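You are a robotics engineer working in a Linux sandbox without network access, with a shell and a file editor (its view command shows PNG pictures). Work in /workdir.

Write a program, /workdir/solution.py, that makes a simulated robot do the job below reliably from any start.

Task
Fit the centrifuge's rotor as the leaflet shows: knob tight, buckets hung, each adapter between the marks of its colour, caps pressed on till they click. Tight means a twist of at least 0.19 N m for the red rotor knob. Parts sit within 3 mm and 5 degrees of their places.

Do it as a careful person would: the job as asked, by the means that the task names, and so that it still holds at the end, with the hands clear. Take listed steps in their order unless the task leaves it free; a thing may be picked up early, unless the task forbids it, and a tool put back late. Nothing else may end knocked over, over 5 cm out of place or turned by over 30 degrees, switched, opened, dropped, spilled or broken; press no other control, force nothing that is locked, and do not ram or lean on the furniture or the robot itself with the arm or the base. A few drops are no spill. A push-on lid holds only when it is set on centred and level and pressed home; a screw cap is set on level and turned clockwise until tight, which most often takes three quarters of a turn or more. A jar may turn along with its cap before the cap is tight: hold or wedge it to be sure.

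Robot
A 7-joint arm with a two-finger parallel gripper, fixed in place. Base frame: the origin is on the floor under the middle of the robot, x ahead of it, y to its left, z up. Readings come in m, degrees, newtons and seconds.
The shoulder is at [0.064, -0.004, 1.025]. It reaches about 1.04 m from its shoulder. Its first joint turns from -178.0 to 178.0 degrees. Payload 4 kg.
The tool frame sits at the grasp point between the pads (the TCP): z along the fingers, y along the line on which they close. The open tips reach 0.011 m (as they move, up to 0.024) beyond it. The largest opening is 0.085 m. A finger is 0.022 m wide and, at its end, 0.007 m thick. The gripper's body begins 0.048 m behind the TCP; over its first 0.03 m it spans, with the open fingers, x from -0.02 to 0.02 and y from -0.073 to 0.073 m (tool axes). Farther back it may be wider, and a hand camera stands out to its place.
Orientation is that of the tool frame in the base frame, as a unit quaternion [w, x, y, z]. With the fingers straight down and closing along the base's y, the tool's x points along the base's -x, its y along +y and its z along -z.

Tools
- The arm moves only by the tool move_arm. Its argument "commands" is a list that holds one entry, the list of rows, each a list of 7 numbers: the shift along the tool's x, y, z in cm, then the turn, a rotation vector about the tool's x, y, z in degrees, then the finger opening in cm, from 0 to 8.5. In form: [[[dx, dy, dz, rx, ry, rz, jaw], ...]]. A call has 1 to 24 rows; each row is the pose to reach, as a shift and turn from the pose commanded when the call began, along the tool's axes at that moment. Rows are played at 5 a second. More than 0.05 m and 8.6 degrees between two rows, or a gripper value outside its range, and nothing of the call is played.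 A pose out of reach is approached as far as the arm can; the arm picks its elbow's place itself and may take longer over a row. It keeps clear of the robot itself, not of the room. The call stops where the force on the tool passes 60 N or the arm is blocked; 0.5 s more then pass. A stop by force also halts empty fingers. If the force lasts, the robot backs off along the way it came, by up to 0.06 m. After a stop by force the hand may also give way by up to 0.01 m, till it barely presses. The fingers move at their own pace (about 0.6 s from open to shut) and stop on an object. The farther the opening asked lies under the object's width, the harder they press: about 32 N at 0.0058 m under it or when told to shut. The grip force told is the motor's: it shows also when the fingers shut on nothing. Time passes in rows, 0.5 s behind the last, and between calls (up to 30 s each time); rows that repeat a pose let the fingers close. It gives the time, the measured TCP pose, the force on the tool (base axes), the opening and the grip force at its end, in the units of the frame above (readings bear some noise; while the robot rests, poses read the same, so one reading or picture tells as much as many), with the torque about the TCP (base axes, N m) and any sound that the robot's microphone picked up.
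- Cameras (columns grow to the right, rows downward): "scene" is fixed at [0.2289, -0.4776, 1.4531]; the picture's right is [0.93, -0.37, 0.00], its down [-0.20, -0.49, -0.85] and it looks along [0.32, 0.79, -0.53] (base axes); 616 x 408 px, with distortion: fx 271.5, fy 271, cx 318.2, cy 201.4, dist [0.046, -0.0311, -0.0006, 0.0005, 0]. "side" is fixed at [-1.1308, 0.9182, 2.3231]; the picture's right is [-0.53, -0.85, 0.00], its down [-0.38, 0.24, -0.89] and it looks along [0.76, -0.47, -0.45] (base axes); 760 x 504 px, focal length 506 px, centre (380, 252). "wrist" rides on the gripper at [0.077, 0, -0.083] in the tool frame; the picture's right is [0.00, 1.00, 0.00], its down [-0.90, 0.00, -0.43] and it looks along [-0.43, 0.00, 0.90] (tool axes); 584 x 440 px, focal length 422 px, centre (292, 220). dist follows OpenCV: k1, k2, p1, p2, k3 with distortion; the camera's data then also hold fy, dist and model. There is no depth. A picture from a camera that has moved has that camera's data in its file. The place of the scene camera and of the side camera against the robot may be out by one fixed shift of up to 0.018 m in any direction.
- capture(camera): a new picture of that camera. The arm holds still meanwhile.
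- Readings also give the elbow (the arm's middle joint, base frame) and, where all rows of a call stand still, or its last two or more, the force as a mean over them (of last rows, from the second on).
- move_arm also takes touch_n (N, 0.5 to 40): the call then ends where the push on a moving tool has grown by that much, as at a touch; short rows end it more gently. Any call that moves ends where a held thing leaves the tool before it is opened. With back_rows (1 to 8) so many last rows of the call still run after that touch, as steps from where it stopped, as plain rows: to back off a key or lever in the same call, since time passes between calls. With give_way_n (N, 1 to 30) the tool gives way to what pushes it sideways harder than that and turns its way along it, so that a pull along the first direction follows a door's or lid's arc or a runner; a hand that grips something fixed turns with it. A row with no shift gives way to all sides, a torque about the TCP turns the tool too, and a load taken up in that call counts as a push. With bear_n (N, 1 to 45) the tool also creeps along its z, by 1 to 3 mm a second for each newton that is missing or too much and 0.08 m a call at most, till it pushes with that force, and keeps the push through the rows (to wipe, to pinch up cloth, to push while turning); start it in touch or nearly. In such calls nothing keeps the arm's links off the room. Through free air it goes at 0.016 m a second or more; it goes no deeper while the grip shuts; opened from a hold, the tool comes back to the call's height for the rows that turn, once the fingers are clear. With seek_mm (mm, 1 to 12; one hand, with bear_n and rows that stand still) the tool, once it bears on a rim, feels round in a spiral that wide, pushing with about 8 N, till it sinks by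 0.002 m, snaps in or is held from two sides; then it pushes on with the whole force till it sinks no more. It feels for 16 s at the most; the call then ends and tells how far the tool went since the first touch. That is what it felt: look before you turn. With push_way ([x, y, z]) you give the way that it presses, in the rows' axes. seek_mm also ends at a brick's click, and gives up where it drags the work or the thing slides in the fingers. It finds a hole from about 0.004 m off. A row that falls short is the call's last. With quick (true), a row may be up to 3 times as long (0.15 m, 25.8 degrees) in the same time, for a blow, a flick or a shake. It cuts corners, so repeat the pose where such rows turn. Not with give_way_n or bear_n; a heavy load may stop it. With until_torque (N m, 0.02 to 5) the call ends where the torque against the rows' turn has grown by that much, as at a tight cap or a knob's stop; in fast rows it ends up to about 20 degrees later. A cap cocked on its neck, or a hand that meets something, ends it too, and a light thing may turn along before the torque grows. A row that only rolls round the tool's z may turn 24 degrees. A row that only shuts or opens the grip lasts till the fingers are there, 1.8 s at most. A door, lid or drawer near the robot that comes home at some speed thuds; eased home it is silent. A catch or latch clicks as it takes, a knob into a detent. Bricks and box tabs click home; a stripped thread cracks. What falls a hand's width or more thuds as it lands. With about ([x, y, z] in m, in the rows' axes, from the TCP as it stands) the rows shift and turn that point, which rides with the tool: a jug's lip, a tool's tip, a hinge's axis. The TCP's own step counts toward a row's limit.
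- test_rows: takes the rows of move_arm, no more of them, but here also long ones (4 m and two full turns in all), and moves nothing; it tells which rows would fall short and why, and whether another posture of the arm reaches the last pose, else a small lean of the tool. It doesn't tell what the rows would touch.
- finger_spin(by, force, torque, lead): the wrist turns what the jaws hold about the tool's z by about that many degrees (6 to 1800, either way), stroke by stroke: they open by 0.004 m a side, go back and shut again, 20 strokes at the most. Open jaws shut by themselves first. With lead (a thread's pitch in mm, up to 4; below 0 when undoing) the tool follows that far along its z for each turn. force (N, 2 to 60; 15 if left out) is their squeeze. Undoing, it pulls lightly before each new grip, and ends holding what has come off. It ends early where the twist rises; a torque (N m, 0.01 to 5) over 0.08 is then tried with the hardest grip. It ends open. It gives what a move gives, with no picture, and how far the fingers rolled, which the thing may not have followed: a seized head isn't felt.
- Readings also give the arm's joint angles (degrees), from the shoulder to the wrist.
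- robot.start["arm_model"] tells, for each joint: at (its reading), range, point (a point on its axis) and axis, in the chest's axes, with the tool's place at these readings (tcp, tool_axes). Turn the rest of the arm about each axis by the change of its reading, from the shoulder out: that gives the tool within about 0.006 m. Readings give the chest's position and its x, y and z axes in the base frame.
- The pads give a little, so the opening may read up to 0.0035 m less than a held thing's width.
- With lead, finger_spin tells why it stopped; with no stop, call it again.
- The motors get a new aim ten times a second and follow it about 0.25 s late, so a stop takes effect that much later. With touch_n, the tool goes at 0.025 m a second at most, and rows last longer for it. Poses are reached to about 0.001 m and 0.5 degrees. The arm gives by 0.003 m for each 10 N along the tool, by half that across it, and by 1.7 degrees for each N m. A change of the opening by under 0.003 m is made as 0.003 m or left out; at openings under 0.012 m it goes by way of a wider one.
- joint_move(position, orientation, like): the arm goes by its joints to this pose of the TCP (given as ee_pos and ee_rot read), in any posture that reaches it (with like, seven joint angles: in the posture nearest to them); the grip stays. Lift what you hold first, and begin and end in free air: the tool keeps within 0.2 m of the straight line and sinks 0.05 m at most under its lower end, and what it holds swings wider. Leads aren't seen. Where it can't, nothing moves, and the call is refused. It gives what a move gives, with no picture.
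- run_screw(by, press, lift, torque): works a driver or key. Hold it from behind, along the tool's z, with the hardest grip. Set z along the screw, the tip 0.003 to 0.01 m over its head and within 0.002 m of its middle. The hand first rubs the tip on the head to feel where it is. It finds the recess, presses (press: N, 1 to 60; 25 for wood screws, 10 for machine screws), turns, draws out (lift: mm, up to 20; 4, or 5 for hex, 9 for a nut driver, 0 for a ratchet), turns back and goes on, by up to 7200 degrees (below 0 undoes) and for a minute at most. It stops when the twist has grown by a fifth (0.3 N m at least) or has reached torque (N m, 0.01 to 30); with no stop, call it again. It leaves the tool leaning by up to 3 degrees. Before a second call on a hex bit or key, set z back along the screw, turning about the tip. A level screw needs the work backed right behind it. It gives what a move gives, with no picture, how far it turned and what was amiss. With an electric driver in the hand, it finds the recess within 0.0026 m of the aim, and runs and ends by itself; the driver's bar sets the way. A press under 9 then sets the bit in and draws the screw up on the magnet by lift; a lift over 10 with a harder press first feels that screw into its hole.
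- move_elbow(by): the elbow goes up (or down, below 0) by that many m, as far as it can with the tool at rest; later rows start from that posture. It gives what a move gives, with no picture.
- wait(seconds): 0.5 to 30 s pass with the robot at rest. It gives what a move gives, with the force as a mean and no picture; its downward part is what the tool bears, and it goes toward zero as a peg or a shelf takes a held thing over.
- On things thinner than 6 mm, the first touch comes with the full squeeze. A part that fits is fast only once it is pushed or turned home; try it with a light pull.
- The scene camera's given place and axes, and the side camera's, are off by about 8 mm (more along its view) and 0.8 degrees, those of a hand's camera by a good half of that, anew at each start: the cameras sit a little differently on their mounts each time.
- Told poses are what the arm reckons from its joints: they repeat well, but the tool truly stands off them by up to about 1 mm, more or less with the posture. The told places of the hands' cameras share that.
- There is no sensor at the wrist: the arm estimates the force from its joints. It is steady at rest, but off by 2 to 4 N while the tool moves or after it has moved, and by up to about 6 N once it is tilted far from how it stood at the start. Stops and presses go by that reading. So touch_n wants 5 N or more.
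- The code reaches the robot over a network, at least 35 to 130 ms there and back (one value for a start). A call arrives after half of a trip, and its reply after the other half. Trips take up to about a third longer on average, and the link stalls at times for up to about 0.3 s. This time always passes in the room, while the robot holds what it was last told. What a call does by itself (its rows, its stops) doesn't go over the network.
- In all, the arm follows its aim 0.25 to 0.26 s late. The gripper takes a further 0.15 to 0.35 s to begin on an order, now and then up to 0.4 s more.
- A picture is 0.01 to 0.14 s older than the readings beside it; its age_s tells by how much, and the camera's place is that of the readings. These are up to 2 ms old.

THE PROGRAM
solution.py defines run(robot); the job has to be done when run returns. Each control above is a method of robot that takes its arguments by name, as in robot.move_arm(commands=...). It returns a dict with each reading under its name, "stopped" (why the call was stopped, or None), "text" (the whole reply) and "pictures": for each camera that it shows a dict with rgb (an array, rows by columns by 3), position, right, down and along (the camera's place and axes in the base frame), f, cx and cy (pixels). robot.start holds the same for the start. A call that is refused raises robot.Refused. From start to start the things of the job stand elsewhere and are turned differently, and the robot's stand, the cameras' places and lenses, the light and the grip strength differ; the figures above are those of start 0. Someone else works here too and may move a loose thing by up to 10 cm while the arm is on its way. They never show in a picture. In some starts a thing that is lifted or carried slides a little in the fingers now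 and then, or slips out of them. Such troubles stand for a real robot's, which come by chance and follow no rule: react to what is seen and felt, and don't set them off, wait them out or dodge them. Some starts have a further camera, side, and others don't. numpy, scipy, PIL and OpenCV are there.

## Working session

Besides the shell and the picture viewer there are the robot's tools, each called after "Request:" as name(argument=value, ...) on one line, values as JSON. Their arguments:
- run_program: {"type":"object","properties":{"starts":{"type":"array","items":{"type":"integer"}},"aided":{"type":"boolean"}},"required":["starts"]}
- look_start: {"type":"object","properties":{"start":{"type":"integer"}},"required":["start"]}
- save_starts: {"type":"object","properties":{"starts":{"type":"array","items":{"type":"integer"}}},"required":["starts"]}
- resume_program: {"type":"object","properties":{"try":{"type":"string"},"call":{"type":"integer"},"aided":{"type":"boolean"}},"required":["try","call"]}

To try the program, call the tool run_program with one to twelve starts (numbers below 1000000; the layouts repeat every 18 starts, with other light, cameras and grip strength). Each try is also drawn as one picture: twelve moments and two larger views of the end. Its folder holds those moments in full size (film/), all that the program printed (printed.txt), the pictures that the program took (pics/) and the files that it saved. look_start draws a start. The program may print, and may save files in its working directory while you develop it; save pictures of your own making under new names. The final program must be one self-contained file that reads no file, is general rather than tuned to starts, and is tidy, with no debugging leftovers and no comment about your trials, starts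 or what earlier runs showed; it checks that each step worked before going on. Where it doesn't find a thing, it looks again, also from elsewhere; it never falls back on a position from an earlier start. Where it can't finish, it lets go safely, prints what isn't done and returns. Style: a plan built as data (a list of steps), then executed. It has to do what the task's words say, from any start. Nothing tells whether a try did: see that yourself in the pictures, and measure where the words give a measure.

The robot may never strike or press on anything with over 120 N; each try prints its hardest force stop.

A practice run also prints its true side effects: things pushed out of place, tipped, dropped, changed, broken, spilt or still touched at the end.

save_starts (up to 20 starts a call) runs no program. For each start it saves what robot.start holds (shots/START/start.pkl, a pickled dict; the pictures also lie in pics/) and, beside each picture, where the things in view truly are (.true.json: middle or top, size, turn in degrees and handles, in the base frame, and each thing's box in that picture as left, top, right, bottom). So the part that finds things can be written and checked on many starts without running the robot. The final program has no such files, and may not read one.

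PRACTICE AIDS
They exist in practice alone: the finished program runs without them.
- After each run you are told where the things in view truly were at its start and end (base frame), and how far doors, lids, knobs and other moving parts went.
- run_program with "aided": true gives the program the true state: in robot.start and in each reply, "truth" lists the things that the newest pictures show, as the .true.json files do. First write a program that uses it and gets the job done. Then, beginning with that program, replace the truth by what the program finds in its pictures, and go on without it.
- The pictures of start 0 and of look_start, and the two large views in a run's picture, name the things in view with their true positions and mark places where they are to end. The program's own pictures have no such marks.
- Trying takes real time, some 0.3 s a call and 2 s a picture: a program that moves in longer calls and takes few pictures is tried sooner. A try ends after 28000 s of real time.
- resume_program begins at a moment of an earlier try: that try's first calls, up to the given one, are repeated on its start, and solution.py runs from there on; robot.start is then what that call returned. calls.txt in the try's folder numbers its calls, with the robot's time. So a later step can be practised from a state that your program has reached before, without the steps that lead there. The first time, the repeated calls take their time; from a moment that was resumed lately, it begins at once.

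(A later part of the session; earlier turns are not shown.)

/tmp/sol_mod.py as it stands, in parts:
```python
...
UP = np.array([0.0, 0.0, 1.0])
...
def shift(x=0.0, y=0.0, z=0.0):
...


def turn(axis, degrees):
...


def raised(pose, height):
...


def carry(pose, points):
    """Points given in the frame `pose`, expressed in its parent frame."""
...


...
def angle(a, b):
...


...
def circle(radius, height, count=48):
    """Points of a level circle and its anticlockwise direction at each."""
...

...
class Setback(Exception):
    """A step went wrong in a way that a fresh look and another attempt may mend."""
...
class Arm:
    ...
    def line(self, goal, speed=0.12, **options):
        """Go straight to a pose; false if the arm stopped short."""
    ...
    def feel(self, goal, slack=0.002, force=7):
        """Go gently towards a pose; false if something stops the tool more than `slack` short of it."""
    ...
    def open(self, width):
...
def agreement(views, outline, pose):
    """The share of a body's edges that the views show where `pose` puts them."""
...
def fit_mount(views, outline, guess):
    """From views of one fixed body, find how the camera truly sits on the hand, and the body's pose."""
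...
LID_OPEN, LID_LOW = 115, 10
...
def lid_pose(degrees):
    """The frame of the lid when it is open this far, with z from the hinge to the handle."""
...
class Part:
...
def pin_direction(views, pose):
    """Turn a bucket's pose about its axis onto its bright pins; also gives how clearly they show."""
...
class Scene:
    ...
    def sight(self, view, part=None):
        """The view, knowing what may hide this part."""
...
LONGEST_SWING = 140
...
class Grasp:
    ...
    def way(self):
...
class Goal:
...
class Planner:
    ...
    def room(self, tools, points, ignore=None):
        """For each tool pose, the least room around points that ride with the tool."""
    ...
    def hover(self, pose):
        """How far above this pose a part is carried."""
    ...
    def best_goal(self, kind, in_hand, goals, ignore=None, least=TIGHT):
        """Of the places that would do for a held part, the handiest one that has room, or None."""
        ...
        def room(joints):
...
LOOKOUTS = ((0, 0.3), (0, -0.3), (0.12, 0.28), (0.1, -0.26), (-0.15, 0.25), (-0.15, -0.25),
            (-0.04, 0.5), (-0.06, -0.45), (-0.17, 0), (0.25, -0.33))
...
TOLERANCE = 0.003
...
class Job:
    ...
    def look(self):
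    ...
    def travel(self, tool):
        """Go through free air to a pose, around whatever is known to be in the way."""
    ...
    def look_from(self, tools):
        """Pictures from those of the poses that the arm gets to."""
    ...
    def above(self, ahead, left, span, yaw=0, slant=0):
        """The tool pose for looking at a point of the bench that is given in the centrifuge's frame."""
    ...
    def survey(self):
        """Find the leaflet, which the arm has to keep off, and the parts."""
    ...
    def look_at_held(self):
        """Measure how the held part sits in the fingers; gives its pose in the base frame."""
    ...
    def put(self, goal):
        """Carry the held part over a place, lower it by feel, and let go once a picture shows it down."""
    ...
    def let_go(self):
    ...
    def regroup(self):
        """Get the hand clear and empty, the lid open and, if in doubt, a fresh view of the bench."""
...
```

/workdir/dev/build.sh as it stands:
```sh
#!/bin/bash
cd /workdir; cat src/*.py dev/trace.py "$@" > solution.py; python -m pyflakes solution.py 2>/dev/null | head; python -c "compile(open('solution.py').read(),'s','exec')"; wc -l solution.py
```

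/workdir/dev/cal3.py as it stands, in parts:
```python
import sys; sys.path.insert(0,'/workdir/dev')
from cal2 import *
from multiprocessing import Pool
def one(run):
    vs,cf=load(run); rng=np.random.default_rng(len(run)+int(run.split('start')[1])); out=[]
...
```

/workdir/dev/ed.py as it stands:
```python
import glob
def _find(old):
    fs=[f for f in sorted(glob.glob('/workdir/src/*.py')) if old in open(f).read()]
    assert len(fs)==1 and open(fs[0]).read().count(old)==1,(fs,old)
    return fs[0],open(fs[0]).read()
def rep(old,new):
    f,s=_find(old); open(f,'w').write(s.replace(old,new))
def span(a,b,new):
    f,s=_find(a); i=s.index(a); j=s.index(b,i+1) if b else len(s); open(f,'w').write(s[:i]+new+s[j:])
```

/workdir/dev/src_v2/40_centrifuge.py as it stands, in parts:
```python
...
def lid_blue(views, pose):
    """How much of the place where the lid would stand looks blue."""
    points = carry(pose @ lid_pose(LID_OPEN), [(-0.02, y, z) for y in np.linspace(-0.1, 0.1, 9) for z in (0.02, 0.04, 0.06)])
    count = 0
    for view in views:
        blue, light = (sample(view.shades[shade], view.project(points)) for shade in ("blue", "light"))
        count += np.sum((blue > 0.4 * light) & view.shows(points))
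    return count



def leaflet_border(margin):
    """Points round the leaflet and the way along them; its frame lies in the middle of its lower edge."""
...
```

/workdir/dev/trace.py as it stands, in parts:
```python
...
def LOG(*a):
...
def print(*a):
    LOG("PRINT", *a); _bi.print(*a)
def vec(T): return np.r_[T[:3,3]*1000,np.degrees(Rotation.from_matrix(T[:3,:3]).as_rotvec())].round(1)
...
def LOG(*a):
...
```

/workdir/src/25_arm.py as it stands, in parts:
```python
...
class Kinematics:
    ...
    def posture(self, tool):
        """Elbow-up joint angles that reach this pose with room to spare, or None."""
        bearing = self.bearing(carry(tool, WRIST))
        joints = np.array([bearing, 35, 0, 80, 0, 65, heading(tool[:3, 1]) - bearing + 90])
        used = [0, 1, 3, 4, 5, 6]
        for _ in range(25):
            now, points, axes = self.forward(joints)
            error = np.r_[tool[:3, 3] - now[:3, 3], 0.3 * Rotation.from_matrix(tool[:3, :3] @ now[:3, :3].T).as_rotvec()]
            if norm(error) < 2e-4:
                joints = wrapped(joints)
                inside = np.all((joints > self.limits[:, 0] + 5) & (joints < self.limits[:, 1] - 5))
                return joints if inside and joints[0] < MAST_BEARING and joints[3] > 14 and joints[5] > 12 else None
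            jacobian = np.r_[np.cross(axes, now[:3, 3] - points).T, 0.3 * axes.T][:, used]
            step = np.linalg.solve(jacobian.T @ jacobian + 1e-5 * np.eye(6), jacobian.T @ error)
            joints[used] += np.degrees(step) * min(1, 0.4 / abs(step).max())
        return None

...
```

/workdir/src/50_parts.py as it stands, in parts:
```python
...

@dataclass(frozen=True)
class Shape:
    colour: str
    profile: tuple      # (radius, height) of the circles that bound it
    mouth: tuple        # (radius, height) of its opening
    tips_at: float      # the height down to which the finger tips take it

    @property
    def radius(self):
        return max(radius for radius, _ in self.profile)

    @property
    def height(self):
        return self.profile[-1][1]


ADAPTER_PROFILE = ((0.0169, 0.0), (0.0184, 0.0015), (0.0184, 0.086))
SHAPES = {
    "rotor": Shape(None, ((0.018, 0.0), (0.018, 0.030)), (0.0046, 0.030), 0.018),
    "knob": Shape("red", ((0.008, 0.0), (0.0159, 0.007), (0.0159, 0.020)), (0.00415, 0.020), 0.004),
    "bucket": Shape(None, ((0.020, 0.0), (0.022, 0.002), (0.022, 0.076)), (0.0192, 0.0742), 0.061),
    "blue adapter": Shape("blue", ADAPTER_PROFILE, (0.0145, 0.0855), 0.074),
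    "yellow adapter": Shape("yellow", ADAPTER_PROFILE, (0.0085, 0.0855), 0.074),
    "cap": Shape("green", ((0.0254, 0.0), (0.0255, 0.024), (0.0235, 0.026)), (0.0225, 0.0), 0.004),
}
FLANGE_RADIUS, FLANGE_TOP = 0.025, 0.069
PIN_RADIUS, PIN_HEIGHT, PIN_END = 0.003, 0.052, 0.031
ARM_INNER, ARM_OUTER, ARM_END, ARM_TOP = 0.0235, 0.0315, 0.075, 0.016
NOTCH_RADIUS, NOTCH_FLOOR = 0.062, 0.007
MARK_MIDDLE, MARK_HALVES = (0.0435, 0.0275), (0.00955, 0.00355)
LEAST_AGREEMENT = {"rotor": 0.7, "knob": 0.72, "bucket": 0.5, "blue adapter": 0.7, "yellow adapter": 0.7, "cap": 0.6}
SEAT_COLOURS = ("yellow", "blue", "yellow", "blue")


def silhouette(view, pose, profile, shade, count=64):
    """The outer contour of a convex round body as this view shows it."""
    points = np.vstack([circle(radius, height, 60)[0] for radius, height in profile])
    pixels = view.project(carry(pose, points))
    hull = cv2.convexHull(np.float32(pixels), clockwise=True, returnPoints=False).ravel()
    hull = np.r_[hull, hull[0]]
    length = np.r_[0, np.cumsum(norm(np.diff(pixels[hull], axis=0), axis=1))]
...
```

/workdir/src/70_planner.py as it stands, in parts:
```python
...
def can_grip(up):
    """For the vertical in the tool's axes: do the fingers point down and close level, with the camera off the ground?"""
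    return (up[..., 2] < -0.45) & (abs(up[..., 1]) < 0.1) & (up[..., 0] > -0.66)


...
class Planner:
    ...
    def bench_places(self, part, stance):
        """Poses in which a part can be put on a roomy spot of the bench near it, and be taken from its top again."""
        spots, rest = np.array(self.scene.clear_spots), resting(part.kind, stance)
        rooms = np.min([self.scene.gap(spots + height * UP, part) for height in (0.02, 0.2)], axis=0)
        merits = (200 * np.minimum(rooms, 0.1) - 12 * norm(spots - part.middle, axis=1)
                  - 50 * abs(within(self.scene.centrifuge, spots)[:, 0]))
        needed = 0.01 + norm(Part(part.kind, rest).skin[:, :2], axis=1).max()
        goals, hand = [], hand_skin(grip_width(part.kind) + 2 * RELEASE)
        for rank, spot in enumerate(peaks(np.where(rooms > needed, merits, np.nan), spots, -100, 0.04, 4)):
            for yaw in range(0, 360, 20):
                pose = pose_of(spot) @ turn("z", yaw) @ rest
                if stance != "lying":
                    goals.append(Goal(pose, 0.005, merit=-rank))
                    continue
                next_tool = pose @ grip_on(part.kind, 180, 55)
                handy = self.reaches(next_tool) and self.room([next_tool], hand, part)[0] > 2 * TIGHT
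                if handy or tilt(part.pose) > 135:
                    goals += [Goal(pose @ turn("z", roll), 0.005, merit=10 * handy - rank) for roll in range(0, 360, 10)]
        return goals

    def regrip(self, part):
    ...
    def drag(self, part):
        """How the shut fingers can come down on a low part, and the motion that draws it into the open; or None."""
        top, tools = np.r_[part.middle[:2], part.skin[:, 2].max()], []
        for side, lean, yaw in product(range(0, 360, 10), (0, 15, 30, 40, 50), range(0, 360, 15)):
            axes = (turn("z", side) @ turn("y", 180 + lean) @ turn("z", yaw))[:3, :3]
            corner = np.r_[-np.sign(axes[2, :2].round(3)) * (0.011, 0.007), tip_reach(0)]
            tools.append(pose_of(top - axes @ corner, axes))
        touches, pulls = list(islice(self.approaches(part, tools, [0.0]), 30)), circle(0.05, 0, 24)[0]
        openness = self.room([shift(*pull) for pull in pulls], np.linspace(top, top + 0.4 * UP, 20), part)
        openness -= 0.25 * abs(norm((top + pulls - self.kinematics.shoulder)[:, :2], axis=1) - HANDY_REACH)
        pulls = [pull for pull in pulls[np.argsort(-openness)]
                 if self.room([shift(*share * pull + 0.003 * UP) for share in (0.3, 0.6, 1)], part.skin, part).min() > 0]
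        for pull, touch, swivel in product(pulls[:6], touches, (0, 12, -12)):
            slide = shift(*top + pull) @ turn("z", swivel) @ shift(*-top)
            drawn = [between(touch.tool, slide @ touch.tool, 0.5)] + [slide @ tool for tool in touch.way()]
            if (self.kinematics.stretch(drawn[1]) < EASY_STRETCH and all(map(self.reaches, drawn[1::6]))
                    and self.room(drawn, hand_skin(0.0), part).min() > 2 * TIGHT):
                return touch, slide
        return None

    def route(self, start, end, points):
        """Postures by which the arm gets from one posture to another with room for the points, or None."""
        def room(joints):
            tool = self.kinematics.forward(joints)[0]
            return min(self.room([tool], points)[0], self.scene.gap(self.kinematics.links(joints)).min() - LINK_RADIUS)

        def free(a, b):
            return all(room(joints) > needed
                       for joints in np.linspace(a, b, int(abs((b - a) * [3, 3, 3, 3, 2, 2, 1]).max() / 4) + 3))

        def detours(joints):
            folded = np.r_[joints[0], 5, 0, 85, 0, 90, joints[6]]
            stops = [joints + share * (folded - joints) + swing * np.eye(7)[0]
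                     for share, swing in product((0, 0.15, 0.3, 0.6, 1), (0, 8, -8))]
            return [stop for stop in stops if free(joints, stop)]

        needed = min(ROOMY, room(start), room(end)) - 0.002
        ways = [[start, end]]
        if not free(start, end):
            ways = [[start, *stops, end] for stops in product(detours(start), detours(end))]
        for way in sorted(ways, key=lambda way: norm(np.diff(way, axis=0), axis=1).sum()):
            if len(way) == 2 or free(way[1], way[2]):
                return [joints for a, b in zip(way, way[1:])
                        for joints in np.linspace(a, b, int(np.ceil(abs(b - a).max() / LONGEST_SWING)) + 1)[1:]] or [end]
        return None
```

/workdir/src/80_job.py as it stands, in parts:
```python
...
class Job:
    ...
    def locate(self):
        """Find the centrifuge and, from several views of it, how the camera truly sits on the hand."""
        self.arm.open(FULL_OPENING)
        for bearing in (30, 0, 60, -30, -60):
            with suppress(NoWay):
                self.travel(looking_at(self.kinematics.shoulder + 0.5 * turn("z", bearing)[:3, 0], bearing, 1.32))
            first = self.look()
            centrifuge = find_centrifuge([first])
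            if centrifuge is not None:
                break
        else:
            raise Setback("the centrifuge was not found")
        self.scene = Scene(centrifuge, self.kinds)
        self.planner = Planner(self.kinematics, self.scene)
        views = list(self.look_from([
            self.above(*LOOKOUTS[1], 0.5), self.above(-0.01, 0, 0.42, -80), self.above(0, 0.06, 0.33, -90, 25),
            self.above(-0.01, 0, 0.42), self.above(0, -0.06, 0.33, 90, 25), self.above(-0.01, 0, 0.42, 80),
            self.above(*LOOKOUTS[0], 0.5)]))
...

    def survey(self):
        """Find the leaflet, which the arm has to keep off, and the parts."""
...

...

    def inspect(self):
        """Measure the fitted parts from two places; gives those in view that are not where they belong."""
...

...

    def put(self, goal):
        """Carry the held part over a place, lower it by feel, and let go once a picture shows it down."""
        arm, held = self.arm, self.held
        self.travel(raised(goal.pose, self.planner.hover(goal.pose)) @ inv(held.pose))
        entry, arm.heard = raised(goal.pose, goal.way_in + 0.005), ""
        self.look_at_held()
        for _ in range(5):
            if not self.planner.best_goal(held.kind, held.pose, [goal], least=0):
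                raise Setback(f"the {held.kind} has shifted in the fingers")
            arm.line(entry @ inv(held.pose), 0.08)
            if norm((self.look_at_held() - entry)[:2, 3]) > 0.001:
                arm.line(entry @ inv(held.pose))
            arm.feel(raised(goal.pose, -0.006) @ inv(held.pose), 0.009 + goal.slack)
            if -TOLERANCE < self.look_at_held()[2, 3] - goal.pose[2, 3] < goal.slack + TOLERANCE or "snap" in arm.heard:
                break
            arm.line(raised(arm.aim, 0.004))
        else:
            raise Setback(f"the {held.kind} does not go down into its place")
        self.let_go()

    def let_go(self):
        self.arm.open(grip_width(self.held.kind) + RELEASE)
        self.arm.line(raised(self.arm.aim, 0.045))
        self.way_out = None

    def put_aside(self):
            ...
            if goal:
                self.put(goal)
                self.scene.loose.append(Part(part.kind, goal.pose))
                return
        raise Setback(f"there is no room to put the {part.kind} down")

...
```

```bash
cd /workdir; OMP_NUM_THREADS=1 python dev/pins.py 023_start45 023_start46 023_start47; grep -n "PRINT" runs/023_start45/log.txt
```

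```text
023_start45 3/0.8 3/0.5 3/0.7 2/0.6 17/0.4 4/0.4 2/0.4 -1/0.3 13/0.7 13/0.6 12/0.8 13/0.7 13/0.8 13/0.7 13/0.8 14/0.7 13/0.8 14/0.7 14/0.8 14/0.7 5/0.5 1/0.6 -84/0.7 -3/0.8 42/0.4 25/0.2 43/0.4 42/0.4 0/0.7 0/0.4 -1/0.7 -1/0.7
023_start46 2/0.6 0/0.6 0/0.7 1/0.6 -15/0.3 -14/0.2 -62/0.3 -61/0.3 -17/0.4 -1/0.6 -2/0.7 0/0.6 1/0.7 5/0.2 2/0.7 0/0.6
023_start47 2/0.6 2/0.5 -80/0.7 2/0.6 2/0.5 2/0.7 2/0.7 2/0.6 16/0.5 21/0.6 0/0.7 -76/0.5 -14/0.4 -12/0.4 7/0.4 3/0.6
48:PRINT set the rotor on the spindle: the part slipped out of the fingers
164:PRINT The knob resists with about 0.46 N m.
328:PRINT hang bucket 3: the bucket does not go down into its place
428:PRINT hang bucket 4: things have moved around the bucket
548:PRINT put blue adapter 2 between the blue marks: the part slipped out of the fingers
578:PRINT put blue adapter 2 between the blue marks: the part slipped out of the fingers
645:PRINT put blue adapter 2 between the blue marks: the part slipped out of the fingers
1118:PRINT The rotor is fitted.
```

```bash
cd /workdir; cp -r src dev/src_v3; cat > /tmp/e.py <<'E'
import sys; sys.path.insert(0,'/workdir/dev')
from ed import *
span('''        views = list(self.look_from([
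            self.above(*LOOKOUTS[1]''','''    def survey(self):''','''        views = [first, *self.look_from([
            self.above(*LOOKOUTS[1], 0.5), self.above(-0.01, 0, 0.42, -80), self.above(0, 0.06, 0.33, -90, 25),
            self.above(-0.01, 0, 0.42), self.above(0, -0.06, 0.33, 90, 25), self.above(-0.01, 0, 0.42, 80),
            self.above(*LOOKOUTS[0], 0.5)])]
        for offset in (np.zeros(3), *circle(0.015, 0, 4)[0]):
            mount, pose = fit_mount(views, spindle_outline, centrifuge @ shift(*offset))
            if len(views) > 5 and all(agreement([view], spindle_outline, pose) > 0.38 for view in views):
                self.mount, self.scene.centrifuge, self.scene.bench = mount, pose, pose[2, 3]
                return True
        self.scene = self.planner = None
        raise Setback("the views of the spindle do not agree")

''')
rep('''    def inspect(self):''','''    def look_at_pins(self):
        """Measure how far the held bucket has turned about its own axis."""
        view = self.scene.sight(self.look())
        pose = view.tool @ self.held.pose
        turned, contrast = pin_direction([view], pose)
        LOG("   pins", vec(inv(pose) @ turned), contrast)
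        if contrast > 0.55 and angle(turned, pose) < 28:
            self.held.pose = inv(view.tool) @ turned

    def inspect(self):''')
span('''    def put(self, goal):''','''    def let_go(self):''','''    def put(self, goal):
        """Carry the held part over a place, lower it by feel, and let go once a picture shows it down there."""
        arm, held = self.arm, self.held
        self.travel(raised(goal.pose, self.planner.hover(goal.pose)) @ inv(held.pose))
        entry, arm.heard = raised(goal.pose, goal.way_in + 0.005), ""
        self.look_at_held()
        for _ in range(5):
            if not self.planner.best_goal(held.kind, held.pose, [goal], least=0):
                raise Setback(f"the {held.kind} has shifted in the fingers")
            arm.line(entry @ inv(held.pose), 0.08)
            if norm((self.look_at_held() - entry)[:2, 3]) > 0.001:
                arm.line(entry @ inv(held.pose))
            arm.feel(raised(goal.pose, -0.006) @ inv(held.pose), 0.009 + goal.slack)
            miss = np.zeros(3) if "snap" in arm.heard else (self.look_at_held() - goal.pose)[:3, 3]
            if -TOLERANCE < miss[2] < goal.slack + TOLERANCE:
                self.let_go()
                return Part(held.kind, shift(*miss[:2]) @ goal.pose)
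            if held.kind == "bucket":
                self.look_at_pins()
            arm.line(raised(arm.aim, 0.004))
        raise Setback(f"the {held.kind} does not go down into its place")

''')
rep('''                self.put(goal)
                self.scene.loose.append(Part(part.kind, goal.pose))
''','''                self.scene.loose.append(self.put(goal))
''')
rep('''    return count



def''','''    return count


def''')
span('''@dataclass(frozen=True)
class Step:''',None,'''@dataclass(frozen=True)
class Step:
    title: str
    action: callable        # a method of Job; it gives true once the step is seen to be done
    arguments: tuple = ()
    attempts: int = 12
    vital: bool = True      # whether the later steps build on it


PLAN = [
    Step("find the centrifuge", Job.locate, attempts=3),
    Step("find the parts", Job.survey, attempts=3),
    Step("set the rotor on the spindle", Job.fit, ("rotor",)),
    Step("set the knob on the stud", Job.fit, ("knob",)),
    Step("tighten the knob", Job.tighten, attempts=4),
    *[Step(f"hang bucket {number}", Job.fit, ("bucket",)) for number in (1, 2, 3, 4)],
    *[Step(f"put {colour} adapter {number} between the {colour} marks", Job.fit, (f"{colour} adapter",))
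      for colour in ("blue", "yellow") for number in (1, 2)],
    *[Step(f"set cap {number} on", Job.fit, ("cap",)) for number in (1, 2, 3, 4)],
    *[Step(f"press cap {seat + 1} till it clicks", Job.press, (seat,), attempts=3, vital=False) for seat in range(4)],
    Step("check that every part sits in its place", Job.check, attempts=2),
]


def carry_out(job, step):
    for _ in range(step.attempts):
        try:
            job.regroup()
            LOG("STEP", step.title)
            if step.action(job, *step.arguments):
                return True
        except Exception as trouble:    # whatever it was, the next attempt begins with an empty hand and a fresh look
            print(f"{step.title}: {trouble}")
            job.in_doubt = True
    return False


def run(robot):
    job = Job(robot, [step.arguments[0] for step in PLAN if step.action is Job.fit])
    undone = []
    for step in PLAN:
        if any(earlier.vital for earlier in undone) or not carry_out(job, step):
            undone.append(step)
    job.in_doubt = False
    with suppress(Setback, robot.Refused):
        job.regroup()
    print("Not done: " + "; ".join(step.title for step in undone) if undone else "The rotor is fitted.")
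''')
E
python /tmp/e.py
python - <<'E'
s=open('/workdir/dev/trace.py').read()
s=s.replace('''    LOG("PRINT", *a); _bi.print(*a)''','''    import sys
    e = sys.exc_info()[1]
    if e is not None and not isinstance(e, Setback): LOG("Error", _tb.format_exc())
    LOG("PRINT", *a); _bi.print(*a)''')
open('/workdir/dev/trace.py','w').write(s)
E
for d in runs/02[1-3]*; do echo -n "$(grep -c '^   press' $d/log.txt) "; done; echo; awk 'length>120{print FILENAME": "FNR": "length}' src/*.py; grep -c "" /dev/null; grep -h "^   press" runs/02[1-3]*/log.txt | awk '{print $3}' | sort | uniq -c
```

```text
0 0 0 0 0 0 0 0 3 0 4 4 4 0 4 4 4 4 4 4 4 4 
src/25_arm.py: 56: 121
src/40_centrifuge.py: 78: 125
src/70_planner.py: 38: 121
src/70_planner.py: 151: 121
src/70_planner.py: 198: 121
src/70_planner.py: 230: 121
0
      1 0.009
     12 0.011
     14 0.013
     12 0.015
      8 0.017
```

```bash
cd /workdir; cat > /tmp/e.py <<'E'
import sys; sys.path.insert(0,'/workdir/dev')
from ed import *
rep('''            error = np.r_[tool[:3, 3] - now[:3, 3], 0.3 * Rotation.from_matrix(tool[:3, :3] @ now[:3, :3].T).as_rotvec()]
''','''            error = np.r_[(tool - now)[:3, 3], 0.3 * Rotation.from_matrix(tool[:3, :3] @ now[:3, :3].T).as_rotvec()]
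''')
rep('''    points = carry(pose @ lid_pose(LID_OPEN), [(-0.02, y, z) for y in np.linspace(-0.1, 0.1, 9) for z in (0.02, 0.04, 0.06)])
''','''    points = carry(pose @ lid_pose(LID_OPEN), list(product([-0.02], np.linspace(-0.1, 0.1, 9), (0.02, 0.04, 0.06))))
''')
rep('''    """For the vertical in the tool's axes: do the fingers point down and close level, with the camera off the ground?"""''',
'''    """Given the vertical in the tool's axes: do the fingers point down and close level, with the camera held up?"""''')
rep('''                    goals += [Goal(pose @ turn("z", roll), 0.005, merit=10 * handy - rank) for roll in range(0, 360, 10)]
''','''                    goals += [Goal(pose @ turn("z", roll), 0.005, merit=10 * handy - rank)
                              for roll in range(0, 360, 10)]
''')
rep('''        pulls = [pull for pull in pulls[np.argsort(-openness)]
                 if self.room([shift(*share * pull + 0.003 * UP) for share in (0.3, 0.6, 1)], part.skin, part).min() > 0]
''','''        skin = part.skin + 0.003 * UP
        pulls = [pull for pull in pulls[np.argsort(-openness)]
                 if self.room([shift(*share * pull) for share in (0.3, 0.6, 1)], skin, part).min() > 0]
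''')
rep('''                return [joints for a, b in zip(way, way[1:])
                        for joints in np.linspace(a, b, int(np.ceil(abs(b - a).max() / LONGEST_SWING)) + 1)[1:]] or [end]
''','''                swings = [np.linspace(a, b, int(np.ceil(abs(b - a).max() / LONGEST_SWING)) + 1)[1:]
                          for a, b in zip(way, way[1:])]
                return list(np.vstack(swings)) or [end]
''')
E
python /tmp/e.py; dev/build.sh
```

```text
1810 solution.py
```

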